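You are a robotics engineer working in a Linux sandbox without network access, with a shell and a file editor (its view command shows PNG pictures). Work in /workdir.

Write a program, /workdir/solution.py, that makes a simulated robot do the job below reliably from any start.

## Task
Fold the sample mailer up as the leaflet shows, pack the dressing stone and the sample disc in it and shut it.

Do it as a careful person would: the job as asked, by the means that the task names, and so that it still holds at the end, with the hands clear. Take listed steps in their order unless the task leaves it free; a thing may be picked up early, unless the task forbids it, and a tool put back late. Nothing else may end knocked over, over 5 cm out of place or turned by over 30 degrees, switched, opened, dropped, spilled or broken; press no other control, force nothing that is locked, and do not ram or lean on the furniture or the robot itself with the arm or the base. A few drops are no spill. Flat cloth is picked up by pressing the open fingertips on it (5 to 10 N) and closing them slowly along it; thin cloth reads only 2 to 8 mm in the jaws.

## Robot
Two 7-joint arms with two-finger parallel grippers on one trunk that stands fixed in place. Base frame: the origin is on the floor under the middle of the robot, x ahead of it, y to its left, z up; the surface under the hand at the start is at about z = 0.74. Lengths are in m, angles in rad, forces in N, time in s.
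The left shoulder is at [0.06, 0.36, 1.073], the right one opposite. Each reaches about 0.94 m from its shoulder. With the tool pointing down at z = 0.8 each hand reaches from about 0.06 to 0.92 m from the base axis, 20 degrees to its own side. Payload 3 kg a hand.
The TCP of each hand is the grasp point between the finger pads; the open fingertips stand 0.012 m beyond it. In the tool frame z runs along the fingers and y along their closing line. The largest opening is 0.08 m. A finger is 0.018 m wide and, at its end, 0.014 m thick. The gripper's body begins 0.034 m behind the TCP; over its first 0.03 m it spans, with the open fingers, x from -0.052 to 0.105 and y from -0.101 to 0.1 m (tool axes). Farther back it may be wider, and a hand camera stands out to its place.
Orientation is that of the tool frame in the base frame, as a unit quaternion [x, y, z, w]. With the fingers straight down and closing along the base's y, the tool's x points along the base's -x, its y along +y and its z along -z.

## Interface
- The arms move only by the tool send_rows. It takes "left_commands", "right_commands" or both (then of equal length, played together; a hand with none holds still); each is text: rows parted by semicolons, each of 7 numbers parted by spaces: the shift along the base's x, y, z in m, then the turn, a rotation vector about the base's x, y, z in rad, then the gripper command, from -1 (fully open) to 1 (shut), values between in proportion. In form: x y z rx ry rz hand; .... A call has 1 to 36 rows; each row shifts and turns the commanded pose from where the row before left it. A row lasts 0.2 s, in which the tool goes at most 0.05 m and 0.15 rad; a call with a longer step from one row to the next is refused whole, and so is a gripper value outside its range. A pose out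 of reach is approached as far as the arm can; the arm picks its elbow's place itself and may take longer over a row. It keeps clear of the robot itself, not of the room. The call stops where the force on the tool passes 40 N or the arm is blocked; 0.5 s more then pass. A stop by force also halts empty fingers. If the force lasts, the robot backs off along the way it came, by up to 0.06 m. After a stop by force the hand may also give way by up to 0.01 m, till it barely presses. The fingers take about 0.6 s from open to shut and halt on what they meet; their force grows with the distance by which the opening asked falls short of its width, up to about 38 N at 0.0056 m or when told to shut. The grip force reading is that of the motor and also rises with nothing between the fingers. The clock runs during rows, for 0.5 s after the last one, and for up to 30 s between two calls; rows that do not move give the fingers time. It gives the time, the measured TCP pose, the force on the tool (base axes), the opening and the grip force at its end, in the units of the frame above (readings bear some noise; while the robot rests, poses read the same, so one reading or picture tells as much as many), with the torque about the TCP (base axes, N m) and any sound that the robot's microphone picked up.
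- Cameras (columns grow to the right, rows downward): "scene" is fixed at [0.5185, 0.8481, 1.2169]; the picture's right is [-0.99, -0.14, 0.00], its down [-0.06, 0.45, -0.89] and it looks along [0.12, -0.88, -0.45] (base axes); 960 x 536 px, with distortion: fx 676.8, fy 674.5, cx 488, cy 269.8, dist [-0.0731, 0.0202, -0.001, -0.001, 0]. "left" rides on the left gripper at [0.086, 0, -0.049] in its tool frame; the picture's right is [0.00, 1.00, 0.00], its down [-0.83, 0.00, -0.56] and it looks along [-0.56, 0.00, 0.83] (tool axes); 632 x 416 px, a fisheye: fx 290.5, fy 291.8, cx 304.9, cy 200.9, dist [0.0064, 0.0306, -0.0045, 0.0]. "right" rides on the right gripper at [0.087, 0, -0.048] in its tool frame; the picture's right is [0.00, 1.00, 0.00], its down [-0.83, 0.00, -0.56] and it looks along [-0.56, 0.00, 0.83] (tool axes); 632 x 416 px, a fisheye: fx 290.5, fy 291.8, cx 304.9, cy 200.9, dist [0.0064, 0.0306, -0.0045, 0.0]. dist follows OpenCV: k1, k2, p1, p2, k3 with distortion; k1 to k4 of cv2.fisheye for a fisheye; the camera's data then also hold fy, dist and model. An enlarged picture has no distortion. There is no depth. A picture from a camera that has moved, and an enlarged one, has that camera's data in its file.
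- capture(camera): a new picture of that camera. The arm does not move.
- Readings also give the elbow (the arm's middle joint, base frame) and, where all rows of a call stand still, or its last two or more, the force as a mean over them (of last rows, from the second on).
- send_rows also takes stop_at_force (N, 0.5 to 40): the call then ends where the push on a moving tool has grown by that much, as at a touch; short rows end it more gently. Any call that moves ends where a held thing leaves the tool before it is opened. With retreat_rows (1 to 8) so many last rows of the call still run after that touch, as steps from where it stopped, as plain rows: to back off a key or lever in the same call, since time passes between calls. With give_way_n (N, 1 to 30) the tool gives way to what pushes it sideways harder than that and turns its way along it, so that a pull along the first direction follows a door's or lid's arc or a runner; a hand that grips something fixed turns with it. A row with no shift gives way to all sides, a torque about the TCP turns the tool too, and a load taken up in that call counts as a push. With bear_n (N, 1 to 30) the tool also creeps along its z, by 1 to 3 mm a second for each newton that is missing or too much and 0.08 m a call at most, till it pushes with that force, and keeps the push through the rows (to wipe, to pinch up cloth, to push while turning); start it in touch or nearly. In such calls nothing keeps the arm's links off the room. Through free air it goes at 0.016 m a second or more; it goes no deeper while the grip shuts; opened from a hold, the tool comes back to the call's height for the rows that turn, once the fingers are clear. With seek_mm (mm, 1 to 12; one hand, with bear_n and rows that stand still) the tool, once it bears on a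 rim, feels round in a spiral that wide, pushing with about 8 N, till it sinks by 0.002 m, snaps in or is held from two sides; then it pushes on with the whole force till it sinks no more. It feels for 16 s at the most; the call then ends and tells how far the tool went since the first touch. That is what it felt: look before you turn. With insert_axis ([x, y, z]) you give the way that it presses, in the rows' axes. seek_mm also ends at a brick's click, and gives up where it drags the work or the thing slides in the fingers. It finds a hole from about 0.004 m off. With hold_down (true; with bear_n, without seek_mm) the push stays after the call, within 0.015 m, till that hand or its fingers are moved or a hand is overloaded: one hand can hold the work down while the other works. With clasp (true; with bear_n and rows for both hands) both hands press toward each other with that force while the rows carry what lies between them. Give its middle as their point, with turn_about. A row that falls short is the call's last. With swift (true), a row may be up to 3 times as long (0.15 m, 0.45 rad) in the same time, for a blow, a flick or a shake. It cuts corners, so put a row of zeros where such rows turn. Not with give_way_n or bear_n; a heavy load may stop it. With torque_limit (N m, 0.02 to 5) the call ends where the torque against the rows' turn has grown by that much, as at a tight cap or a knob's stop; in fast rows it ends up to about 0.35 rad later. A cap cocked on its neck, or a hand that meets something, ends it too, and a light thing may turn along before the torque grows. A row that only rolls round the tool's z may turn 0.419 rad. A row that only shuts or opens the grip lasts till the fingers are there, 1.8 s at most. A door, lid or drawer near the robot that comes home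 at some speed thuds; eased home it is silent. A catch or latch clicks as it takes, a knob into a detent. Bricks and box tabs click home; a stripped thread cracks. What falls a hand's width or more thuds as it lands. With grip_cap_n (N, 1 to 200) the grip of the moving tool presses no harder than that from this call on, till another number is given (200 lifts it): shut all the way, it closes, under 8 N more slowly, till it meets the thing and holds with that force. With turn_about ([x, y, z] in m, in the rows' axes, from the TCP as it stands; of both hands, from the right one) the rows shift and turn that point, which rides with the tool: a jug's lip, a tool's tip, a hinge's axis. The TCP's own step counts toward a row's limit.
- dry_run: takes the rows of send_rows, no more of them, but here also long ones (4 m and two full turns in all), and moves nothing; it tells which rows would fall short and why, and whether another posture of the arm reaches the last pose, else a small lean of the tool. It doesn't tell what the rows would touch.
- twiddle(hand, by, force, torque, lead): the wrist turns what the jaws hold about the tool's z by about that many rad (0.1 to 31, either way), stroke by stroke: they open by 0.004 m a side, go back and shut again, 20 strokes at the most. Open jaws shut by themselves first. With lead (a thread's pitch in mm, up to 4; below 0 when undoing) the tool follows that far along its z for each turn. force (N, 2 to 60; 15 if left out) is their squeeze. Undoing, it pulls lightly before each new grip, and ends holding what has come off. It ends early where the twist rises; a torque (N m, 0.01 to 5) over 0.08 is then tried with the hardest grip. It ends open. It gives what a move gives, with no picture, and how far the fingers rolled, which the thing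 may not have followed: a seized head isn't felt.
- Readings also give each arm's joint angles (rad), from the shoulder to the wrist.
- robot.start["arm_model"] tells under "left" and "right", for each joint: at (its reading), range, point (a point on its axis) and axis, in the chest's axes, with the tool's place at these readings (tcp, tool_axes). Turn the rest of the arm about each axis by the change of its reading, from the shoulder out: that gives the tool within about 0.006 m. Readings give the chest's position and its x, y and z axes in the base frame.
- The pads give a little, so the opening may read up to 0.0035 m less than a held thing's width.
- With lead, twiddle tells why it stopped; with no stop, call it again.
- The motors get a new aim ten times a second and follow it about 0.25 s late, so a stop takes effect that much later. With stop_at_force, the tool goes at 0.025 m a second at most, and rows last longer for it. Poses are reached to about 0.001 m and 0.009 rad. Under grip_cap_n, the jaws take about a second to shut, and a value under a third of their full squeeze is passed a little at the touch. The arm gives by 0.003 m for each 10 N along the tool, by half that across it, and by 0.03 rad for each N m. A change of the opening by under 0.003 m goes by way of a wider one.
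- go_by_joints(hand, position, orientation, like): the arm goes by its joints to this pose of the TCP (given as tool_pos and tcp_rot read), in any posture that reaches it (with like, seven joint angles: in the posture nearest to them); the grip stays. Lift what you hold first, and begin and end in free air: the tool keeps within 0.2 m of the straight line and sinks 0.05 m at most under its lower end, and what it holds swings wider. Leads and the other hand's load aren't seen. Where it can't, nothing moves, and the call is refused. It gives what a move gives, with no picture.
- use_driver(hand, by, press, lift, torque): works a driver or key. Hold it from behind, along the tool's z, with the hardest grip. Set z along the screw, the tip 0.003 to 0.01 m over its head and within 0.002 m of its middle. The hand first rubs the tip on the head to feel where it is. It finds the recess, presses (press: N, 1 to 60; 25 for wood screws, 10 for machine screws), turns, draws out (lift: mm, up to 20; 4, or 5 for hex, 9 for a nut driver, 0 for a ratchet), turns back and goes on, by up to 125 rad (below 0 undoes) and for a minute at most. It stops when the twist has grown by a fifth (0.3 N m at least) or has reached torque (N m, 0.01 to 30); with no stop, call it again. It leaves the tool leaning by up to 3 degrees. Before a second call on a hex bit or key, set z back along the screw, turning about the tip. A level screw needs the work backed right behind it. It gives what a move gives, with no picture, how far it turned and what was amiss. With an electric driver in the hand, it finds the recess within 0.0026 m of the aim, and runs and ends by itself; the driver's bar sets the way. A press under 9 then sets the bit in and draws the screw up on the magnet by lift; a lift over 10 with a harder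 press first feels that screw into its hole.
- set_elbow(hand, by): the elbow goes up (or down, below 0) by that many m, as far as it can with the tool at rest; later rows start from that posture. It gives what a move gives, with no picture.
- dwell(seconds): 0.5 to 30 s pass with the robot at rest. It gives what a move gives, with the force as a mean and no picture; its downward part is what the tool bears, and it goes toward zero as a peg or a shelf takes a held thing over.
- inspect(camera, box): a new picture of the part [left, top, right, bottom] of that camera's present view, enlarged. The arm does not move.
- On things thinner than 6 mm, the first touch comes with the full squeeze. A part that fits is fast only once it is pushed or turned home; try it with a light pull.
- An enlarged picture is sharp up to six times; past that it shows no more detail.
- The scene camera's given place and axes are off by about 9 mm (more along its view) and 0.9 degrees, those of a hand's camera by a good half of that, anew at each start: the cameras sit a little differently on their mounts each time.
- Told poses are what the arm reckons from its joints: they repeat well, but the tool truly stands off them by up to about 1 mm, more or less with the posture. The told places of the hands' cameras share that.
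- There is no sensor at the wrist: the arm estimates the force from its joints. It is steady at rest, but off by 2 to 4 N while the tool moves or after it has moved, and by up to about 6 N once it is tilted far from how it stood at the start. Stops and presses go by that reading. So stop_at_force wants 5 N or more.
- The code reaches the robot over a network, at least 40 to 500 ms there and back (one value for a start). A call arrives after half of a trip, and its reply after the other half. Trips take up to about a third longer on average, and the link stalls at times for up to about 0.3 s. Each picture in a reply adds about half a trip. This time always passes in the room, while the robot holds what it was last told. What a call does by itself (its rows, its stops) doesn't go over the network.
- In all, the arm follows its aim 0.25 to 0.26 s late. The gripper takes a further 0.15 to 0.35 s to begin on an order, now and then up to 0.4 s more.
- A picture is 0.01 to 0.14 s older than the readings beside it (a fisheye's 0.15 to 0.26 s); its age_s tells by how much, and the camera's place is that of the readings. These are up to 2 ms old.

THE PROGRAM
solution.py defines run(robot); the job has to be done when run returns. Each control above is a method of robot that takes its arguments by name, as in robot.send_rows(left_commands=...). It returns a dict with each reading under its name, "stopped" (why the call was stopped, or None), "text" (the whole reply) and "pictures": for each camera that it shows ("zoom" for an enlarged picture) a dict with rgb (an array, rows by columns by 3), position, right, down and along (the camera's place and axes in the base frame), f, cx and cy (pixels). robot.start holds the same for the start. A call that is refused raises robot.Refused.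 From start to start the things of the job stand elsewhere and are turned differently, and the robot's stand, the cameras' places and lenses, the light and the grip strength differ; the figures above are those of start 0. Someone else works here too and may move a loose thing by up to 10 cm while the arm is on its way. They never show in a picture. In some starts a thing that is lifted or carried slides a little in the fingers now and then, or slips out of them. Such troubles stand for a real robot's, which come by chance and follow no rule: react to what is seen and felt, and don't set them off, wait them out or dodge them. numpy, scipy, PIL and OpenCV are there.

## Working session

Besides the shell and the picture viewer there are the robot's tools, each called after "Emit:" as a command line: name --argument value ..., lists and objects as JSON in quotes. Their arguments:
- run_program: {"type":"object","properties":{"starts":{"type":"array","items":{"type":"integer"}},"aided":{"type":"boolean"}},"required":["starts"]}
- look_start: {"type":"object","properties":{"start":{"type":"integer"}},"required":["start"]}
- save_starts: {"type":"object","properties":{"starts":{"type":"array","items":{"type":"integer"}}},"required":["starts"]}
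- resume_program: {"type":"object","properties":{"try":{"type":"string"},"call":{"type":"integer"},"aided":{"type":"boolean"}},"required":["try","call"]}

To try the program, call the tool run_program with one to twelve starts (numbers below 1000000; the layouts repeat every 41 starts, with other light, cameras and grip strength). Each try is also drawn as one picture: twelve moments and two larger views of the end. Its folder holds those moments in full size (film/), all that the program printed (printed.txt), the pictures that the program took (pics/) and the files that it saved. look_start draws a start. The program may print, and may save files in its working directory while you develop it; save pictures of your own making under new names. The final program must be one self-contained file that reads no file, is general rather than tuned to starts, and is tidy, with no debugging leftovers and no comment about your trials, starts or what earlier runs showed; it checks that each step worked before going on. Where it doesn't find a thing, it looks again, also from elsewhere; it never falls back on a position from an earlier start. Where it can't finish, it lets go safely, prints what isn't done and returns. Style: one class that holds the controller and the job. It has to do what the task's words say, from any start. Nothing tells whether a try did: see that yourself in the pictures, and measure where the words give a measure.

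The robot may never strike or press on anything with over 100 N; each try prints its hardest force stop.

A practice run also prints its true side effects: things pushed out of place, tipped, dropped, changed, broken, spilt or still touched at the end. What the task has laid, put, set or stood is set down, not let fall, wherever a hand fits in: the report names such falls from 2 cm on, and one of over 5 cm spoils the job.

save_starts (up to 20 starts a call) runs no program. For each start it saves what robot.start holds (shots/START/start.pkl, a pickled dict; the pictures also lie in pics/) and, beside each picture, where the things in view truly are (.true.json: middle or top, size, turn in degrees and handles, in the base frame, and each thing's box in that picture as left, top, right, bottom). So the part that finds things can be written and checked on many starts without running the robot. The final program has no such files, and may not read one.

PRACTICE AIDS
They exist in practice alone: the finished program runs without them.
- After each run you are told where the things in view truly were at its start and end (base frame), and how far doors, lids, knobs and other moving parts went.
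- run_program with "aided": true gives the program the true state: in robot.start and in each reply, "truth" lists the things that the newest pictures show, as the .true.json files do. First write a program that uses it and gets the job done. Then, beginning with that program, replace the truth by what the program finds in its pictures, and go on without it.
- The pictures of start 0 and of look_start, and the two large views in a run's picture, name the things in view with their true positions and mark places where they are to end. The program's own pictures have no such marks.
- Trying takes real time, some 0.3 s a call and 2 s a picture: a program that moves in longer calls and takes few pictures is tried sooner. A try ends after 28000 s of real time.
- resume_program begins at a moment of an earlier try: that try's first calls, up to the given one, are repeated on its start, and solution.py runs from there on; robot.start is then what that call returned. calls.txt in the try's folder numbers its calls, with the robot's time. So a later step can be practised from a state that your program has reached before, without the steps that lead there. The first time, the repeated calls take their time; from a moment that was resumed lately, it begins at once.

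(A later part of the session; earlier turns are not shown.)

```bash
cd /workdir && sed -n 460,900p solution.py
```

```text
            commands[hand + "_commands"] = "; ".join(lines)
        try:
            self.note(self.robot.send_rows(**commands))
        except self.robot.Refused as refusal:
            return f"a move was refused: {refusal}"
        trouble, text = self.reading["stopped"], self.reading["text"]
        for hand in HANDS:
            misses = np.abs(self.measured(hand) - aims[hand])[:, :6].sum(1)
            self.aim[hand] = aims[hand][-1]
            if self.reading["stopped"] or hand + " hand out of reach" in text:
                self.aim[hand] = np.r_[self.measured(hand)[:6], self.aim[hand][6]]
            elif "out of reach" in text:
                self.aim[hand] = np.r_[aims[hand][misses.argmin()][:6], self.aim[hand][6]]
            if np.abs(self.aim[hand] - aims[hand][-1]).max() > 6:
                trouble = trouble or "a pose was out of reach"
        return trouble

    def move(self, paths, step=45.0, restarts=2):
        """Takes each hand through its poses, both at once.

        It goes on after a jolt to a hand that keeps its hold, and after open fingers have parted from the card.
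        """
        rows = {hand: self.rows_through(hand, poses, step) for hand, poses in paths.items()}
        count, holding = max(map(len, rows.values())), {hand: self.aim[hand] for hand in self.holds}
        rows = {hand: poses + poses[-1:] * (count - len(poses)) for hand, poses in rows.items()}
        for first in range(0, count, 36):
            trouble = self.send({hand: poses[first:first + 36] for hand, poses in rows.items()})
            if not trouble:
                continue
            stop = re.search(r"row (\d+) \((\w+) hand\): the (force|held thing)", trouble)
            if not (restarts and stop):
                raise Setback(trouble)
            row, stopped, cause = stop.groups()
            rest = {hand: poses[first + int(row) - 1:] for hand, poses in rows.items()}
            if cause == "force" and stopped in holding:
                hold = rest[stopped][0] if stopped in rest else holding[stopped]
                if np.abs(hold - self.aim[stopped])[:2].max() > 6:
                    raise Setback(trouble)
                self.move({stopped: raised(hold, 1.5)}, 1.2, 0)
            elif cause == "force" or self.aim[stopped][6] == 0:
                raise Setback(trouble)
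            return self.move(rest, step, restarts - 1)

    @contextlib.contextmanager
    def stops_allowed_near(self, poses, distance):
        """For moves that are meant to touch: a stop is no setback if it leaves the hands this close to these poses."""
        try:
            yield
        except Setback:
            if any(np.abs(self.aim[hand] - pose)[:3].max() > distance for hand, pose in poses.items()):
                raise

    def fly(self, poses, height=None):
        """Takes hands up, by default well above the mailer, across, and down to their poses."""
        height = height or 70 + rims(self.mailer)[0][:, 2].max()
        paths = {}
        for hand, pose in poses.items():
            up, over = (within_reach(hand, raised(end, max(height - end[2], 0))) for end in (self.aim[hand], pose))
            paths[hand] = [up] * int(up[2] > self.aim[hand][2]) + [over] * int(over[2] > pose[2]) + [pose]
        self.move(paths)

    def rest(self, *hands):
        self.fly({hand: vec(500, 330 * OUTWARD[hand], 300, 135 * OUTWARD[hand], 0, 0, OPEN) for hand in hands})

    def unwind(self):
        """Gives a free arm its plain posture back when its upper arm has wound round toward its joints' ends."""
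        for hand in HANDS:
            if hand not in self.holds and abs(self.reading[hand + "_joint angles"][2]) > 0.8:
                self.rest(hand)
                with contextlib.suppress(self.robot.Refused):
                    self.note(self.robot.go_by_joints(
                        hand=hand, position=self.reading[hand + "_tool_pos"],
                        orientation=self.reading[hand + "_tcp_rot"],
                        like=[0, 0, 0, 2.3, 0, 0.9, self.reading[hand + "_joint angles"][6]]))
                    self.aim[hand] = np.r_[self.measured(hand)[:6], OPEN]

    def shifted(self, hand, by=(0, 0, 0), back=0.0, width=None):
        """The hand's pose, shifted in the base frame and drawn back along its fingers."""
        pose = self.aim[hand].copy()
        pose[:3] += vec(*by) - back * tool_axes(*pose[3:6])[:, 2]
        pose[6] = pose[6] if width is None else width
        return within_reach(hand, pose) if back else pose

    def grip(self, hand, width):
        """Opens or shuts the fingers and gives them time. Tells how far apart they then are."""
        self.move({hand: [self.shifted(hand, width=width)] * 4})
        return self.measured(hand)[6]

    def pinch(self, hand):
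        if not 1.2 < self.grip(hand, 0) < 6:
            raise Setback("the fingers missed the card")

    def let_go(self, hand):
        self.grip(hand, 40)
        self.move({hand: self.shifted(hand, (0, 0, 15), back=50)}, step=25)

    def wait(self, seconds):
        self.note(self.robot.dwell(seconds=seconds))

    def in_base(self, point):
        """A point of the mailer frame, in the base frame."""
        return vec(self.mailer["x"], self.mailer["y"], 0) + turn(Z, self.mailer["yaw"]) @ point

    def in_mailer(self, place):
        return (place[:2] - self.in_base((0, 0, 0))[:2]) @ turn(Z, self.mailer["yaw"])[:2, :2]

    def at(self, point, tool, width, spot=(0, 0, TIP)):
        """The pose that puts a spot of the tool on a point of the mailer frame.

        Everything is given as for work on the mailer's right side, and is mirrored when self.side is -1.
        """
        place = (vec(*point) - tool_axes(*tool) @ vec(*spot)) * (self.side, 1, 1)
        heading = tool[0] if self.side > 0 else 180 - tool[0]
        lean = turn(Z, self.mailer["yaw"]) @ (self.side * tool[1], tool[2], 0)
        return vec(*self.in_base(place), heading + self.mailer["yaw"], *lean[:2], width)

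    def against(self, point, normal, tool, finger, width=OPEN):
        """The pose that lays one finger's pad against a face, over this point of it."""
        reach = (PAD_CORNERS @ tool_axes(*tool).T @ -vec(*normal)).max()
        return self.at(vec(*point) + reach * vec(*normal), tool, width, (0, finger * (width + PAD) / 2, TIP - 7))

    def behind(self, panel, flat, angles, tool):
        """The pose that lays the outer pad against the outside of a panel, at a point of the flat blank."""
        rotation, shift = fold(angles)[panel]
        return self.against(rotation @ vec(*flat, 0) + shift, -rotation[:, 2], tool, -1)

    def reach_in(self, hand, pose, height=None, back=55.0):
        """Flies to behind a pose and goes the last stretch slowly, along the fingers."""
        self.fly({hand: within_reach(hand, pose - back * np.r_[tool_axes(*pose[3:6])[:, 2], 0, 0, 0, 0])}, height)
        self.move({hand: pose}, step=10)

    def land(self, poses, height=None, slant=(0, 0, 0)):
        """Lowers hands gently on to poses that lie a little under what they meet."""
        way = [np.r_[h * Z + max(h - 6.5, 0) * vec(*slant), 0, 0, 0, 0]
               for h in (70, 58, 46, 34, 23, 14, 9, 6.5, 5, 3.9, 3, 2.2, 1.4, 0.7, 0)]
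        self.fly({hand: pose + way[0] for hand, pose in poses.items()}, height)
        with self.stops_allowed_near(poses, 5):
            self.move({hand: pose + way[1:] for hand, pose in poses.items()})
        if self.reading["stopped"]:
            self.move(poses, step=0.8)

    def bear_down(self, hand, sag=6.5):
        """Presses a landed hand down until its arm gives by this much."""
        self.move({hand: raised(self.aim[hand], np.clip(self.give(hand)[2] - sag, -6.5, 5))}, step=1.2)

    def release(self, *hands):
        """Takes these hands off the mailer, if they hold it."""
        for hand in hands:
            place = self.holds.pop(hand, None)
            if place:
                self.move({hand: self.shifted(hand, self.give(hand))}, step=3)
            if place == "front":
                self.let_go(hand)
            elif place:
                self.move({hand: self.shifted(hand, (0, 0, 15), back=50)}, step=15)

    def withdraw(self):
        """Sets down what is carried, lets go of the mailer and backs both hands away from it."""
        self.holds = {}
        with contextlib.suppress(Setback):
            if self.carried:
                self.set_down(self.items[self.carried])
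        for hand in sorted(HANDS, key=lambda hand: self.give(hand)[2]):
            with contextlib.suppress(Setback):
                self.move({hand: self.shifted(hand, self.give(hand))}, step=3)
                width = self.measured(hand)[6]
                if 1.2 < width < 20:
                    self.grip(hand, width + 24)
                if self.aim[hand][2] < 260:
                    self.move({hand: self.shifted(hand, (0, 0, 20), back=50)}, step=12)

    # ------------------------------------------------------------------ looking

    def pictures(self, hands):
        self.wait(0.5)
        views = []
        for hand in hands:
            picture = self.robot.capture(camera=hand)["pictures"][hand]
            views.append(read_picture(picture, self.mounts[hand], self.table_warmth.get(hand)))
            self.table_warmth[hand] = views[-1]["table"]
            for holder in self.holds:
                allow_for_hand(views[-1], self.measured(holder))
        return views

    def view_from(self, targets, bearing, elevation, distance):
        """Pictures by these hands, each from its own side, of their target points."""
        poses = {}
        for hand, target in targets.items():
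            side = vec(cos(bearing), OUTWARD[hand] * sin(bearing), 0)
            tool = (OUTWARD[hand] * bearing, *(62 - elevation) * side[:2])
            camera = target + distance * (cos(elevation) * side + sin(elevation) * Z)
            poses[hand] = within_reach(hand, vec(*(camera - tool_axes(*tool) @ (86, 0, -49)), *tool, OPEN))
        self.fly(poses)
        for hand in poses:
            if np.abs(self.measured(hand) - self.aim[hand])[:6].max() > 3:
                self.aim[hand] = np.r_[self.measured(hand)[:6], OPEN]
        return self.pictures(targets)

    def overview(self, hands, x, y, elevation):
        return self.view_from({hand: vec(x, y * OUTWARD[hand], 0) for hand in hands},
                              180, elevation, 400 / sin(elevation))

    def survey(self):
        """Finds the blank, learns from it how the hand cameras sit on their mounts, and maps the table."""
        for mount in self.mounts.values():
            mount[:] = 0
        wide = self.overview(HANDS, 490, 230, 86) + self.overview(HANDS, 770, 200, 58)
        self.mailer = find_mailer(wide, self.mailer)
        middle = dict.fromkeys(HANDS, self.in_base((0, 60, 0)))
        close = self.view_from(middle, 125, 52, 420) + self.view_from(middle, 70, 52, 340)
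        self.mailer, agreeing = refine(wide + close, self.mailer, {"x": 10, "y": 10, "yaw": 3},
                                       list(self.mounts.values()), (14, 8, 4, 3))
        if min(agreeing[4:]) < 80 or sum(agreeing[:2]) < 0.3 * sum(agreeing[4:]):
            raise Setback("the blank was not seen in one place from all sides")
        self.room = table_room(wide, self.mailer)
        clear = self.room[:, np.abs(MAP[0, :, 1]) < 250] > 0
        near = MAP[np.argmax(clear[:, 35:-35].all(1)), 0, 0]
        far = MAP[np.flatnonzero(clear.mean(1) > 0.95).max(initial=0), 0, 0]
        self.bench = {"flat": vec(max(min(580, far - 260), near + 205), 0),
                      "box": vec(max(min(560, far - 280), near + 95), 0)}
        for name in ITEM_HAND:
            self.spot(name, wide)
        return True

    def look(self, *choices):
        """Measures the mailer anew with the free hands. For the choices, see fit_mailer."""
        free = dict.fromkeys([hand for hand in HANDS if hand not in self.holds], self.in_base((0, 25, 45)))
        for bearings, distance in (((125, 80), 390), ((140, 100), 470)):
            views = [view for bearing in bearings[:3 - len(free)]
                     for view in self.view_from(free, bearing, 48, distance)]
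            mailer = fit_mailer(views, self.mailer, choices)
            if misfit(views, mailer) > 0.05:
                other = fit_mailer(views, find_mailer(views, self.mailer), choices)
                mailer = max(mailer, other, key=lambda state: overlap(views, state))
            if misfit(views, mailer) < 0.1:
                self.mailer = mailer
                return
        raise Setback("the mailer was not found in the pictures")

    def spot(self, name, views, around=None, reach=80, base=0.0):
        """Looks for an item on the whole table or near a place, and notes where it is."""
        low, high = (MAP[0, 0], MAP[-1, -1]) if around is None else (around[:2] - reach - 60, around[:2] + reach + 60)
        turns = vec(*range(-9, 9)) if name == "stone" else vec(0)
        matches = [match_item(view, name, low, high, 2, base + ITEM_HEIGHT, 10 * turns) for view in views]
        _, x, y, yaw = max(matches)
        score, *place = match_item(views[matches.index(max(matches))], name, (x - 68, y - 68), (x + 68, y + 68),
                                   1, base + ITEM_HEIGHT, yaw + turns)
        if score > 0.55:
            self.items[name] = vec(*place)
        return score > 0.55

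    def search(self, name):
        """Looks for an item from one place after another."""
        for x, y, elevation in ((520, 320, 82), (680, 280, 70), (520, 520, 82), (540, 180, 82)):
            if self.spot(name, self.overview([ITEM_HAND[name]], x, y, elevation)):
                return
        raise Setback(f"the {name} was not found")

    # ------------------------------------------------------------------ holding and shifting the mailer

    def press_on(self, hand, place, pose, sag, slant=(0, 0, 0)):
        """Holds the mailer down with the fingertips."""
        if self.holds.get(hand) != place:
            self.release(*HANDS)
            self.rest(OTHER[hand])
            self.land({hand: pose}, slant=slant)
            self.holds[hand] = place
        self.bear_down(hand, sag)

    def press_flap(self, hand):
        """Holds the near side flap down. Coming at a slant from the lid's side, it also levels a tipped floor."""
        lean = np.interp(self.mailer["x"], (480, 600), (5, 15))
        self.press_on(hand, "flap", self.against((190, 0, -1.5), Z, (0, lean, 0), 0), 9,
                      0.8 * turn(Z, self.mailer["yaw"]) @ Y)
        if self.mailer["floor"] > 5:
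            self.mailer["floor"] = 0
            self.look()

    def pinch_front(self, hand, lean):
        """Takes the end of the front wall between the fingers, with the hand leaning outward by this much."""
        self.side = OUTWARD[hand]
        out = 25 * cos(self.mailer["front"])
        self.fly({hand: self.at((-62, -54 - out, 88), (180, -lean, 0), 50, (0, 0, 0))})
        self.move({hand: self.at((-57, -54 - out, 53), (180, -lean, 0), 50, (0, 0, 0))}, step=7)
        self.pinch(hand)
        self.holds[hand] = "front"
        x, y, _ = self.in_base((0, -out, 0))
        self.mailer.update(x=x, y=y, front=90)

    def hold_for(self, worker):
        """Frees a hand for work on its side of the box, while the other holds the box down by the front wall."""
        holder = OTHER[worker]
        self.side = OUTWARD[holder]
        if self.holds.get(holder) != "front":
            self.pinch_front(holder, 42)
            self.bear_down(holder)
            self.release(worker)
        else:
            self.bear_down(holder)

    def drag(self, hand, place, yaw):
        """Slides the mailer by its front wall to a new place and heading, with the wrist leaning clear of the lid."""
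        self.release(*HANDS)
        self.rest(OTHER[hand])
        self.pinch_front(hand, -12)
        start, origin, path = self.aim[hand], self.in_base((0, 0, 0)), []
        swing, shift = wrap(yaw - self.mailer["yaw"]), vec(*place, 0) - origin
        for part in steps(0, 1, 1 / max(abs(swing) / 5, np.linalg.norm(shift) / 15, 1)):
            tcp = origin + part * shift + turn(Z, part * swing) @ (start[:3] - origin)
            lean = turn(Z, part * swing) @ (*start[4:6], 0)
            path.append(vec(*(tcp + 3 * Z), start[3] + part * swing, *lean[:2], 0))
        self.move({hand: path + [raised(path[-1], -3)]})
        self.mailer.update(x=place[0], y=place[1], yaw=yaw)
        self.release(hand)

    def plan_slide(self):
        """The stages of the flat blank on its way to the bench, and the inner corner that each hand pushes in."""
        plans, origin = [], self.in_base((0, 0, 0))[:2]
        for goal, s, far, order in itertools.product((0, 180), (1, -1), ((139.3, 55), (79.5, 216)), (1, -1)):
            swing, shift = wrap(goal - self.mailer["yaw"]), self.bench["flat"] - origin
            parts = steps(0, 1, 8 / (8 + np.linalg.norm(shift) + 3.5 * abs(swing)))
            way = [(*(origin + part * shift), self.mailer["yaw"] + part * swing) for part in parts]
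            corners = dict(zip(HANDS[::order], ((s * 139.3, -55, s, -1), (-s * far[0], far[1], -s, 1))))
            tips = {hand: np.array([in_corner(corners[hand], stage, 0, 0)[:2] for stage in way]) for hand in HANDS}
            stretch = max(np.linalg.norm(tips[hand] - SHOULDER[hand][:2], axis=1).max() for hand in HANDS)
            apart = (tips["left"] - tips["right"])[:, 1].min()
            room = min(self.room_at(tip) for hand in HANDS for tip in tips[hand])
            plans.append((min(790 - stretch, (apart - 120) / 2, 2 * room - 40, 50) - abs(swing) / 10, way, corners))
        return max(plans, key=lambda plan: plan[0])[1:]

    def room_at(self, place):
        return self.room[tuple(np.clip(np.int32((place[:2] - MAP[0, 0, :2]) / CELL), 0, np.int32(self.room.shape) - 1))]

    def lay_across(self):
        """Slides the flat blank between two fingertips till its lid points to the left or right."""
        def tips(stages, slack, heights):
            return {hand: [in_corner(corners[hand], stage, slack, heights[hand]) for stage in stages] for hand in HANDS}

        way, corners = self.plan_slide()
        self.fly({hand: in_corner(corners[hand], way[0], 6, 68.5) for hand in HANDS})
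        views = self.pictures(HANDS)
        if misfit(views, self.mailer) > 0.05:
            raise Setback("the blank is no longer where it was seen")
        self.land({hand: in_corner(corners[hand], way[0], 6, -1.5) for hand in HANDS}, 40)
        skim = {hand: max(self.measured(hand)[2] - TIP, -0.5) + 1.3 for hand in HANDS}
        self.move(tips(way[:1] * 2, 6, skim), step=3)
        self.move(tips(way[:1] + way, 1.5, skim))
        self.move(tips(way[-1:], 6, skim))
        self.mailer.update(zip(("x", "y", "yaw"), way[-1]))

    def lies_across(self):
        return np.abs(self.in_mailer(self.bench["flat"])).max() < 14 and abs(wrap(self.mailer["yaw"], 0, 180)) < 7

    # ------------------------------------------------------------------ the front and back walls

    def facing(self, wall):
        """The hand on this wall's side of a blank that lies across, and the other hand."""
        self.side = -1 if cos(self.mailer["yaw"]) > 0 else 1
        return HANDS[::self.side if wall == "front" else -self.side]

    def catch_edge(self, hand, tip, length):
        """Presses a fingertip against the edge of the flat blank. Tells how far out and how high it then aims."""
        def push():
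            return self.give(hand) @ (tip(1, 0) - tip(0, 0))[:3]

        self.land({hand: tip(length + 7, -1.5)})
        table, wanted = self.give(hand)[2] - 1.5, min(4.1 + 0.6 * self.retries, 5.5)
        self.move({hand: tip(length + 7, table + 0.9)}, step=1.2)
        for out in steps(length + 2.5, length - 9.5, 1.5):
            self.move({hand: tip(out, table + 0.9)}, step=2)
            if push() > 0.6:
                break
        out += 1.7 * push()
        radius = out - 1.35 * wanted
        self.move({hand: [tip(out + 0.8, table + 0.9), tip(out + 0.8, table - 1), tip(radius, table - 1)]}, step=1.2)
        if push() < wanted - 0.35:
            radius -= 1.5 * (wanted - push())
            self.move({hand: tip(radius, table - 1)}, step=1.2)
        return radius, table

    def tip_floor(self, worker, holder, hold):
        """Swings the floor up by the front wall's edge, against the back wall that is held down."""
        def tip(out, z):
            lean = np.interp(np.arctan2(z, out) / RAD, (14, 45, 82), (1, -22, -28))
            return self.at((30, 54 - out, z), (180, 0, lean), OPEN, (0, OPEN / 2 + PAD, TIP))

        length, start = 168.4, self.mailer["back"] + 0.36 * self.mailer["front"] - 4
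        if start < 1:
            start, (radius, table) = 0, self.catch_edge(worker, tip, length)
        else:
            radius, table = length - 6, 0
            self.reach_in(worker, tip(length + 10, radius * sin(start)))
        arc = [a for a in (0.5, 1, 2, 3.5, 5, 7.5, 10, *steps(12, 20, 2.5), *steps(22, 82, 3)) if a > start]
        self.move({worker: [tip(radius * cos(a), table + radius * sin(a)) for a in (start, *arc)],
                   holder: [hold(a) for a in (start, *arc)]}, step=10)
        self.wait(4)
        self.move({worker: [tip(*np.interp(a, (35, 50), (length + 15, radius)) * vec(cos(a), sin(a)))
                            for a in steps(80, 35, 5)]})
        self.mailer["back"] = 39

    def crease_walls(self):
        """Tips the floor up so that the front wall stands free, then takes that wall and turns it upright."""
        def hold(floor):
            lean, relief = blend([(14, 3, 0), (30, 9, 0.5), (50, 18, 3.5), (82, 34, 5)], floor)
            return self.at((30, 79, sunk + relief), (90, 0, lean), 0, (8, 0, TIP))

        def astride(floor, wall, width=0):
            point = vec(30, 54 - 108 * cos(floor) - 44 * cos(wall), 1.5 + 108 * sin(floor) + 44 * sin(wall))
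            return self.at(point, (0, 0, wall - 90), width, (0, 0, 0))

        worker, holder = self.facing("front")
        sunk = 1.5
        self.press_on(holder, "back", hold(0), 7.5)
        sunk += (self.aim[holder] - hold(0))[2]
        if self.mailer["back"] < 32:
            self.tip_floor(worker, holder, hold)
        else:
            self.move({holder: [hold(a) for a in steps(14, 70, 4)]})
        self.mailer["floor"] = self.mailer["back"]
        self.look(TIPPED)
        floor, wall = self.mailer["floor"], self.mailer["floor"] + self.mailer["front"]
        if floor < 31:
            raise Setback("the floor did not stay up")
        self.reach_in(worker, astride(floor, wall, OPEN), back=45)
        self.pinch(worker)
        self.release(holder)
        self.rest(holder)
        self.move({worker: [astride(floor * (1 - part), wall + (90 - wall) * part) for part in steps(0, 1, 0.05)]})
        self.move({worker: [astride(0, a) for a in steps(90, 66, 6)]})
        self.let_go(worker)

    def raise_front(self):
        """Presses the front wall well past upright, so that it stays up."""
        def push(angle):
            radius, lean = blend([(90, 51, 1.5), (150, 50, -4)], angle)
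            return self.at((45, -53 - radius * cos(angle) - 1.5 * sin(angle), 2.5 + radius * sin(angle)),
                           (180, -15, lean), OPEN, (5, OPEN / 2 + PAD, TIP))

        worker, holder = self.facing("front")
        self.press_flap(holder)
        self.reach_in(worker, push(30) + np.r_[turn(Z, self.mailer["yaw"]) @ (0, -16, 0), 0, 0, 0, 0], back=40)
```

```bash
cd /workdir && sed -n 900,1348p solution.py
```

```text
        self.reach_in(worker, push(30) + np.r_[turn(Z, self.mailer["yaw"]) @ (0, -16, 0), 0, 0, 0, 0], back=40)
        self.move({worker: [push(a) for a in (*steps(30, 125, 8), *steps(129, 154, 2.5))]})
        self.wait(10)
        self.move({worker: [push(a) for a in steps(145, 72, 8)]})
        self.mailer.update({"left front ear": -13, "right front ear": -13})
        self.release(holder)

    def raise_back(self):
        """Swings the lid up and presses the back wall well past upright, so that it stays up."""
        def push(angle):
            radius, lean = blend([(30, 203, 60), (88, 195, 48), (122, 62, 35), (150, 57, 20)], angle)
            point = (18, 54 + radius * cos(angle) + 1.5 * sin(angle), 1.5 + radius * sin(angle) - 1.5 * cos(angle))
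            return self.at(point, (90, 0, lean), 0, (-8.5, 0, TIP))

        worker, holder = self.facing("back")
        start = min(self.mailer["back"], 85) - 8
        self.press_flap(holder)
        self.reach_in(worker, push(start), back=45)
        self.move({worker: [push(a) for a in (*steps(start, 88, 5), *steps(91, 122, 3), *steps(126, 152.5, 2))]})
        self.wait(12)
        self.move({worker: [push(a) for a in steps(145, 72, 4)]})
        self.move({worker: self.shifted(worker, back=60)}, step=20)
        self.mailer.update({"back": 87, "left back ear": -13, "right back ear": -13})
        self.release(holder)

    # ------------------------------------------------------------------ the ears and the sides

    def fold_ear(self, hand, wall):
        """Sweeps an ear inward, far past square, so that it stays about square."""
        sweep = {"back": [(-24, 45, 40, 372, 37, -3), (-8, 43, 37, 354, 39, -2), (15, 41, 30, 330, 40, -2),
                          (40, 41, 30, 315, 35, -2), (65, 40, 30, 300, 35, -5), (95, 39, 30, 285, 33, -10),
                          (125, 38, 30, 275, 33, -8), (160, 37, 30, 270, 33, -8)],
                 "front": [(-35, 42, 30, 265, 40, -8), (-15, 39, 30, 265, 40, -8), (160, 37, 30, 272, 35, 12)]}[wall]

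        def push(angle):
            out, up, *tool = blend(sweep, angle)
            ear = f"right {wall} ear"
            angles = {"front": 90, "back": np.interp(angle, (0, 90, 160), (84, 83, 66)), ear: angle}
            return self.behind(ear, (90 + out, (54 + up) * (1 if wall == "back" else -1)), angles, tool)

        start = max(self.mailer[f"{hand} {wall} ear"] - 30, sweep[0][0], -30)
        self.reach_in(hand, push(start), None if wall == "back" else 110)
        self.move({hand: [push(a) for a in (*steps(start, 90, 9), *steps(100, 140, 8), *steps(144, 158, 4))]})
        self.wait(5)
        self.move({hand: [push(a) for a in steps(150, 72, 12)]})
        self.move({hand: self.shifted(hand, (0, 0, 20), back=45)}, step=25)
        self.mailer[f"{hand} {wall} ear"] = 93

    def fold_ears(self, hand):
        if self.mailer["back"] < 79 and self.mailer[hand + " back ear"] < 76:
            self.stand_back(hand)
        self.hold_for(hand)
        for wall in ("back", "front"):
            if self.mailer[f"{hand} {wall} ear"] < 76:
                self.fold_ear(hand, wall)

    def stand_back(self, hand):
        """Pushes a wing of the lid forward, which brings the back wall upright."""
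        def push(angle, u=115):
            return self.at((u, 54 + 115 * cos(angle), 115 * sin(angle)), (0, 48, 0), 0)

        self.hold_for(hand)
        start = max(self.mailer["back"] - 26, 25)
        self.fly({hand: push(start, 170)})
        self.move({hand: push(start)}, step=25)
        self.move({hand: [push(a) for a in (*steps(start, 84, 4.5), *steps(80, 68, 4))] + [push(68, 175)]})

    def raise_side(self, hand):
        """Lifts the box to get a sloping finger pad under the end of a side flap, and swings the flap upright."""
        def scoop(angle, radius=119):
            point = (93.3 + radius * cos(angle), -28, radius * sin(angle))
            return self.at(point, (270, 40, 0), OPEN, (0, -OPEN / 2, TIP))

        holder = OTHER[hand]
        self.hold_for(hand)
        held, pivot = raised(self.aim[holder], self.give(holder)[2] - 1.5), self.in_base((0, -54, 0))
        lifts = []
        for height in (0, 1.5, 3, 5, 8, 11, 14, 17, 19):
            swing = turn(turn(Z, self.mailer["yaw"]) @ X, min(height / 3, 6))
            place = pivot + swing @ (held[:3] - pivot) + height * Z
            lifts.append(vec(*place, *tool_angles(swing @ tool_axes(*held[3:6])), 0))
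        self.reach_in(hand, scoop(5, 142), back=25)
        self.move({holder: lifts})
        self.move({hand: scoop(5.5)}, step=5)
        self.move({holder: lifts[::-1]})
        self.bear_down(holder, 8)
        self.move({hand: [scoop(a) for a in (*steps(7, 30, 3), *steps(35, 90, 5))]})
        self.wait(2)
        self.move({hand: [scoop(a) for a in steps(84, 30, 8)] + [scoop(25, 150)]})
        self.mailer[hand + " outer"] = 45

    def side_raised(self, hand):
        """Whether the flap stays up. It hides much of the box, whose place is kept unless it has plainly shifted."""
        outer, before, place = hand + " outer", self.mailer, self.in_base((0, 0, 0))
        self.look(span(outer, 0, 64))
        if self.holds and np.linalg.norm(self.in_mailer(place)) < 8:
            self.mailer = {**before, outer: self.mailer[outer]}
        return self.mailer[outer] > 25

    def roll_side(self, hand):
        """Pushes a raised side flap upright, curls it over the ears, and squeezes it till its tabs click home."""
        width = 58

        def push(angle, radius, lean, hinge=0.0):
            point = (93.3 + radius * cos(angle), -28, hinge + radius * sin(angle))
            return self.at(point, (270, lean, 0), width, (0, width / 2 + PAD, TIP))

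        def astride(z, lean=0.0, opening=width):
            return self.at((88, -28, z), (270, lean, 0), opening)

        def hug(angle, lean, opening):
            point = (95 + 48 * cos(angle), -28, 48 * sin(angle))
            return self.at(point, (270, lean, 0), opening, (0, -opening / 2, TIP))

        if self.mailer["back"] < 81:
            self.stand_back(hand)
        self.hold_for(hand)
        self.bear_down(OTHER[hand], 8)
        outer, clicks = self.mailer[hand + " outer"], self.clicks
        if self.mailer[hand + " top"] + self.mailer[hand + " inner"] > 60:
            arc = [hug(a, 35, 70) for a in steps(min(outer, 50) - 14, 88, 5)]
            self.reach_in(hand, arc[0])
            self.move({hand: arc + [hug(88, 30, 36), hug(88, 0, 36)]})
        else:
            arc = [push(a, *blend([(20, 118, 22), (36, 114, 38), (70, 104, 36), (88, 98.5, 18)], a))
                   for a in steps(max(outer - 14, 20), 88, 4)]
            self.reach_in(hand, arc[0])
            self.move({hand: arc})
            self.move({hand: [push(a, np.interp(a, (90, 165), (36, 47)), 18, 62.5)
                              for a in (*steps(88, 125, 6), *steps(132, 165, 8))]})
            self.move({hand: astride(52, 10)}, step=4)
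        self.move({hand: [astride(38), astride(20)]}, step=4)
        self.bear_down(OTHER[hand], 3.5)
        for height in (15, 13, 12, 20, 16, 14, 12, 20, 15, 12, 11, 20, 14, 12):
            with self.stops_allowed_near({hand: astride(20)}, 11):
                self.grip(hand, 0)
                self.grip(hand, 12.6)
                self.move({hand: astride(height, 0, 12.6)}, step=1.2)
            if self.clicks > clicks + 1:
                break
        if self.clicks > clicks:
            self.latched.add(hand)
            self.mailer.update({hand + " outer": 90, hand + " top": 81, hand + " inner": 98})
        with self.stops_allowed_near({hand: astride(20)}, 11):
            self.move({hand: astride(20, 0, 12.6)}, step=3)
        self.grip(hand, 26)
        self.move({hand: self.shifted(hand, back=60)}, step=25)

    def side_latched(self, hand):
        """Whether the tabs were heard to click home. If not, it measures how far the side has sprung back."""
        curls = [(a, 0, 0) for a in range(25, 60, 5)] + [(a, 52, 63) for a in range(30, 75, 5)] + [(88, 70, 102)]
        states = [dict(zip((hand + " outer", hand + " top", hand + " inner"), curl)) for curl in curls]
        self.look(*[] if hand in self.latched else [states])
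        return hand in self.latched
    # ------------------------------------------------------------------ the stone and the disc

    def over_item(self, name, place, heading):
        """The pose that grips an item lying at this place, with the camera about on this side.

        For an item that lies far off, the camera comes to the near side and the wrist leans back.
        """
        inward = SHOULDER[ITEM_HAND[name]][:2] - place[:2]
        bearing = np.arctan2(inward[1], inward[0]) / RAD
        lean = np.interp(np.linalg.norm(inward), (775, 810, 838, 858), (0, 10, 20, 29))
        heading = bearing if lean else heading
        heading = wrap(place[2], heading, 180) if name == "stone" else heading
        pitch, roll = lean * cos(bearing - heading), np.clip(lean * sin(bearing - heading), -8, 8)
        pitch = min(pitch + abs(lean * sin(bearing - heading) - roll), 29)
        return vec(*place[:2], TIP + 5 + abs(roll) / 3, wrap(heading, 90 * OUTWARD[ITEM_HAND[name]]),
                   *(turn(Z, heading) @ (pitch, roll, 0))[:2], 60 - abs(roll) if name == "stone" else OPEN)

    def pick(self, name):
        """Looks at an item from just above it, grips it and lifts it off the table."""
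        hand = ITEM_HAND[name]
        for _ in range(4):
            expected = self.over_item(name, self.items[name], 125 * OUTWARD[hand])
            self.fly({hand: within_reach(hand, raised(expected, 50))})
            if not self.spot(name, self.pictures([hand]), expected):
                self.search(name)
                continue
            grasp = self.over_item(name, self.items[name], expected[3])
            if np.abs(grasp - expected)[:4].max() < 10:
                break
        else:
            raise Setback(f"the {name} was not where it had been seen")
        self.move({hand: [raised(grasp, height) for height in (35, 22, 16, 11, 7, 3, 0)]})
        if self.grip(hand, 0) < 12:
            raise Setback(f"the fingers missed the {name}")
        self.carried = name
        self.move({hand: raised(self.aim[hand], 15)}, step=8)

    def drop_off(self):
        hand = ITEM_HAND[self.carried]
        self.carried = None
        self.grip(hand, self.measured(hand)[6] + 5.5)
        self.move({hand: raised(self.aim[hand], 70)}, step=15)

    def set_down(self, place):
        """Takes the carried item to a place on the table."""
        hand = ITEM_HAND[self.carried]
        if self.measured(hand)[6] < 12:
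            self.carried = None
            raise Setback("the item slipped out of the fingers")
        self.move({hand: np.r_[place[:2], self.aim[hand][2:]]}, step=25)
        self.move({hand: np.r_[place[:2], TIP + 6, self.aim[hand][3:]]}, step=6)
        self.items[self.carried][:2] = place[:2]
        self.drop_off()

    def parking(self, name, spare=0.0):
        """The place nearest to an item that is clear of the work."""
        stages = [{**self.mailer, "x": x, "y": y, "yaw": yaw} for x, y, yaw in self.plan_slide()[0][::4]]
        swept = np.vstack([rims(stage)[0][::3, :2] for stage in stages])
        outward = MAP[..., 1] * OUTWARD[ITEM_HAND[name]]
        places = MAP[(self.room > 50 + spare) & (outward > 435 + spare) & (outward < 640 - spare)
                     & (MAP[..., 0] < 700 - spare)][:, :2]
        for place in places[np.argsort(np.linalg.norm(places - self.items[name][:2], axis=1))]:
            if np.linalg.norm(swept - place, axis=1).min() > 80 + spare:
                return place
        raise Setback(f"there is no room for the {name} beside the work")

    def parked(self, name):
        return name in self.items and np.linalg.norm(self.parking(name) - self.items[name][:2]) < 2 * CELL

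    def park(self):
        """Puts the items aside, out of the way of the folding."""
        for name, hand in ITEM_HAND.items():
            if name not in self.items:
                self.search(name)
            if not self.parked(name):
                self.rest(OTHER[hand])
                self.pick(name)
                self.set_down(self.parking(name, 20))

    def pack(self, name):
        """Lays an item in the box, clear of where the wings and the tuck flap go."""
        hand = ITEM_HAND[name]
        gap = np.linalg.norm(rims(self.mailer)[0][:, :2] - self.items[name][:2], axis=1).min()
        if gap < 115:
            self.drag(OTHER[hand], self.in_base((OUTWARD[hand] * (135 - gap), 0, 0))[:2], -90)
            self.look()
        if name == "stone":
            self.hold_for(hand)
            goal = self.at((27.5, 1.5, 20.5), (41, 0, 0), 0)
        else:
            self.release(*HANDS)
            self.look()
            self.rest(OTHER[hand])
            self.side = 1
            goal = self.at((-27, 21.5, 21.5), (270, 0, 0), 0)
        self.pick(name)
        beside = np.r_[goal[0], goal[1] + 185 * OUTWARD[hand], self.aim[hand][2], goal[3:]]
        self.move({hand: [beside, np.r_[beside[:2], goal[2] + 60, goal[3:]], raised(goal, 60)]}, step=30)
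        self.move({hand: goal}, step=7)
        self.drop_off()

    def packed(self, name):
        """Looks for the item in the box, and then on the table."""
        middle = self.in_base((0, 0, 20))
        if not self.spot(name, self.view_from({ITEM_HAND[name]: middle}, 100, 72, 290), middle, base=3):
            self.search(name)
        self.rest(ITEM_HAND[name])
        return (np.abs(self.in_mailer(self.items[name])) < (80, 50)).all()

    # ------------------------------------------------------------------ the lid

    def lid_slope(self):
        """0 with the lid laid back level, 90 with it upright, 180 with it shut."""
        return self.mailer["back"] + self.mailer["lid"]

    def on_lid(self, slope, u, along, above=0.0):
        """The point that far along the lid from its hinge and above its inner side, with the lid at this slope."""
        hinge = vec(u, 54 + 61 * cos(self.mailer["back"]), 1.5 + 61 * sin(self.mailer["back"]))
        return hinge + turn(X, slope) @ (0, along, above)

    def open_lid(self):
        """Takes the lid by its tuck flap and lays it back, which creases the flap too."""
        def astride(slope, bend, width=0):
            point = self.on_lid(slope, 35, 104.6 + 32 * cos(bend), 32 * sin(bend))
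            return self.at(point, (0, 0, 90 - slope - bend), width, (0, 0, 0))

        self.hold_for("right")
        slope, bend = self.lid_slope(), self.mailer["tuck"]
        self.reach_in("right", astride(slope, bend, 64), back=50)
        self.pinch("right")
        self.mailer["back"] = 83
        self.move({"right": [astride(slope, a) for a in steps(bend, max(bend, 25), 4)]
                   + [astride(a, np.interp(a, (-22, slope), (112, max(bend, 25)))) for a in steps(slope, -22, 5)]})
        self.wait(6)
        self.move({"right": [astride(a, np.interp(a, (-22, 14), (112, 68))) for a in steps(-22, 14, 7)]})
        self.let_go("right")
        self.mailer.update(back=85, lid=-64, tuck=64)

    def fold_wing(self, hand):
        """Bends a wing of the laid-back lid up, then presses it far past square, so that it stays about square."""
        def astride(angle, width=0):
            tool = tool_angles(turn(X, slope) @ tool_axes(270, 90 - angle, 0))
            return self.at(self.on_lid(slope, 82 + 36 * cos(angle), 66, 36 * sin(angle)), tool, width, (0, 0, 0))

        def push(angle):
            angles = {"back": 83, "lid": np.interp(angle, (95, 145), (slope, -34)) - 83, "right wing": angle}
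            return self.behind("right wing", (122, 188), angles, (270, np.interp(angle, (50, 100), (42, 25)), 0))

        self.hold_for(hand)
        slope, start = self.lid_slope(), max(self.mailer[hand + " wing"], 26)
        self.reach_in(hand, astride(start, 66), 150, 45)
        self.pinch(hand)
        self.move({hand: [astride(a) for a in (*steps(start, 105, 7), *steps(98, 60, 7))]})
        self.grip(hand, OPEN)
        self.move({hand: [push(a) for a in (*steps(55, 100, 9), *steps(105, 147 if start < 70 else 156, 4))]}, step=12)
        self.wait(5)
        self.move({hand: [push(a) for a in steps(140, 72, 8)]})
        self.move({hand: self.shifted(hand, (0, 0, 20), back=45)}, step=25)

    def press_rim(self):
        self.side = 1
        self.press_on("left", "rim", self.at((-92.5, -25, 62.5), (180, -50, 0), 0, (8.5, 0, TIP)), 7)

    def raise_lid(self):
        """Swings the lid over the box till its wings are inside."""
        def push(slope, u=None):
            depth, lean = blend([(45, 73, 58), (90, 66, 55)], slope)
            return self.against(self.on_lid(slope, (u or depth) + 5, 84, -1.5), turn(X, slope) @ -Z, (0, lean, 0), 1, 0)

        self.release(*HANDS)
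        self.look()
        self.press_rim()
        start = self.lid_slope() - 8
        self.fly({"right": push(start, 110)})
        self.move({"right": push(start)}, step=12)
        self.move({"right": [push(a) for a in steps(start, 156, 5)]})
        self.wait(4)
        self.move({"right": [push(a) for a in steps(150, 102, 7)] + [push(102, 130)]}, step=20)
        self.mailer.update(back=90, lid=18)

    def tuck_in(self):
        """Straddles the ridge between lid and tuck flap, steers the flap into the box and presses the lid shut.

        Once inside, the flap is given slack, so that it springs against the front wall and slides past the stone.
        """
        width = 52

        def astride(slope, bend, down, slack=0):
            _, beyond, above = turn(X, bend) @ (0, down, -1.5)
            roll = slope - 180 + np.arcsin((above + 1.5) / width) / RAD
            return self.at(self.on_lid(slope, 0, 104.6 + beyond, above), (0, 0, -roll),
                           width + slack, (0, (width - slack) / 2, TIP))

        def follow(stages, slack=0):
            self.move({"right": [astride(*stage, slack) for first, last in zip(stages, stages[1:])
                                 for stage in np.linspace(first, last, 7)[1:]]})

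        self.press_rim()
        slope, bend = self.lid_slope(), self.mailer["tuck"]
        bending = [(slope - 5, bend, 41), (max(slope, 120), bend, 41), (max(slope, 130), 88, 42)]
        shutting = [(158, 106, 26), (165, 98, 14), (173, 92, 4), (180, 90, -1.5), (181.7, 90, -1.5)]
        if slope < 155:
            self.reach_in("right", astride(*bending[0]), back=40)
            for bend in (113.5, 116, 119):
                follow(bending + [(139, bend - 2, 42), (149, bend, 41), (154, bend, 39), shutting[0]])
                if self.give("right")[2] < 5:
                    break
                bending = [shutting[0], (149, 106, 38)]
            else:
                raise Setback("the tuck flap caught on the rim")
        else:
            shutting = [(slope - 3, 90, -1.5), (slope / 2 + 90, 90, -1.5), *shutting[-2:]]
            self.reach_in("right", astride(*shutting[0]), back=30)
        self.release("left")
        follow(shutting, 5)
        self.wait(12)
        self.move({"right": raised(self.aim["right"], 15)}, step=3)
        self.mailer.update(lid=90, tuck=90)

    def lid_shut(self):
        """Looks across the box from low down on both sides, where a lid that is ajar stands out against the table."""
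        if self.lid_slope() > 150:
            views = self.view_from(dict.fromkeys(HANDS, self.in_base((0, 0, 60))), 90, 17, 300)
            self.mailer = fit_mailer(views, self.mailer, [LID_AJAR])
        return self.lid_slope() > 176

    # ------------------------------------------------------------------ the whole job

    def plan(self):
        """The steps: what each is for, what does it, the states it may leave, and the test that it worked."""
        def past(angle, *panels):
            return lambda: all(self.mailer[panel] > angle for panel in panels)

        yield "survey the table", self.survey, None, lambda: self.room is not None
        yield "put the items aside", self.park, [], lambda: all(map(self.parked, ITEM_HAND))
        yield "lay the blank across", self.lay_across, [], self.lies_across
        yield "crease the walls", self.crease_walls, [TIPPED, span("front", 0, 68)], past(25, "front")
        yield "raise the front wall", self.raise_front, [TIPPED, span("front", 20, 100)], past(76, "front")
        yield "raise the back wall", self.raise_back, [TIPPED], past(78, "back")
        yield ("turn the mailer to face the robot",
               lambda: self.drag(self.facing("back")[0], self.bench["box"], -90), [],
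               lambda: abs(wrap(self.mailer["yaw"] + 90)) < 8 and abs(self.in_mailer(self.bench["box"])).max() < 25)
        for hand in ("right", "left"):
            ears = [hand + " back ear", hand + " front ear"]
            yield f"fold the {hand} ears in", partial(self.fold_ears, hand), [BACK, *ears], past(76, *ears)
        yield "stand the back wall up", partial(self.stand_back, "left"), [BACK], past(81, "back")
        for hand in ("left", "right"):
            yield f"raise the {hand} side", partial(self.raise_side, hand), None, partial(self.side_raised, hand)
            yield f"roll the {hand} side over", partial(self.roll_side, hand), None, partial(self.side_latched, hand)
        yield "lay the lid back", self.open_lid, [LID_OPEN], lambda: self.lid_slope() < 35 and self.mailer["tuck"] > 45
        for name in ITEM_HAND:
            yield f"pack the {name}", partial(self.pack, name), [], partial(self.packed, name)
        for hand in HANDS:
            wing = hand + " wing"
            yield f"fold the {wing} in", partial(self.fold_wing, hand), [wing], past(81, wing)
        yield "raise the lid", self.raise_lid, [span("lid", -80, 60)], lambda: self.lid_slope() > 95
        yield "shut the lid", self.tuck_in, [LID_OPEN + LID_AJAR], self.lid_shut

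    def attempt(self, action):
        """Runs an action. After a setback it takes the hands away and returns None."""
        try:
            return bool(action())
        except Setback as setback:
            print("Setback:", setback)
            self.withdraw()
            return None

    def carry_out(self, action, choices, worked):
        """Does a step, and does it again while the pictures show that it has not worked."""
        def check():
            if choices is not None:
                self.look(*choices)
            return worked()

        for self.retries in range(6):
            self.attempt(self.unwind)
            self.attempt(action)
            done = self.attempt(check)
            if done is None:
                done = self.attempt(check)
            if done is not False:
                return bool(done)
        return False

    def run(self):
        plan = list(self.plan())
        while plan and self.carry_out(*plan[0][1:]):
            plan.pop(0)
        self.attempt(lambda: self.release(*HANDS))
        self.attempt(lambda: self.rest(*HANDS))
        print("Not done: " + "; ".join(step[0] for step in plan) if plan else "The mailer is folded, packed and shut.")


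def run(robot):
    MailerJob(robot).run()
```

```bash
cd /workdir && for s in 208 212 216; do echo "== $s"; cat runs/090_start$s/printed.txt | cut -c1-260; wc -l runs/090_start$s/calls.txt; grep -n -i "left the\|stopped\|thud" runs/090_start$s/calls.txt | cut -c1-240 | head; done; head -5 runs/090_start208/calls.txt | cut -c1-200
```

```text
== 208
Setback: stopped in row 3 (left hand): the held thing left the tool; the commanded pose is now the measured one
The mailer is folded, packed and shut.
471 runs/090_start208/calls.txt
== 212
Setback: stopped in row 12 (left hand): the held thing left the tool; the commanded pose is now the measured one
Setback: stopped in row 13 (left hand): the held thing left the tool; the commanded pose is now the measured one
The mailer is folded, packed and shut.
491 runs/090_start212/calls.txt
== 216
Setback: stopped in row 26 (right hand): the held thing left the tool; the commanded pose is now the measured one
Setback: stopped in row 11 (right hand): the held thing left the tool; the commanded pose is now the measured one
The mailer is folded, packed and shut.
506 runs/090_start216/calls.txt
1 1.8 s send_rows
2 3.0 s dwell
3 3.2 s capture
4 3.5 s capture
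5 5.5 s send_rows
```

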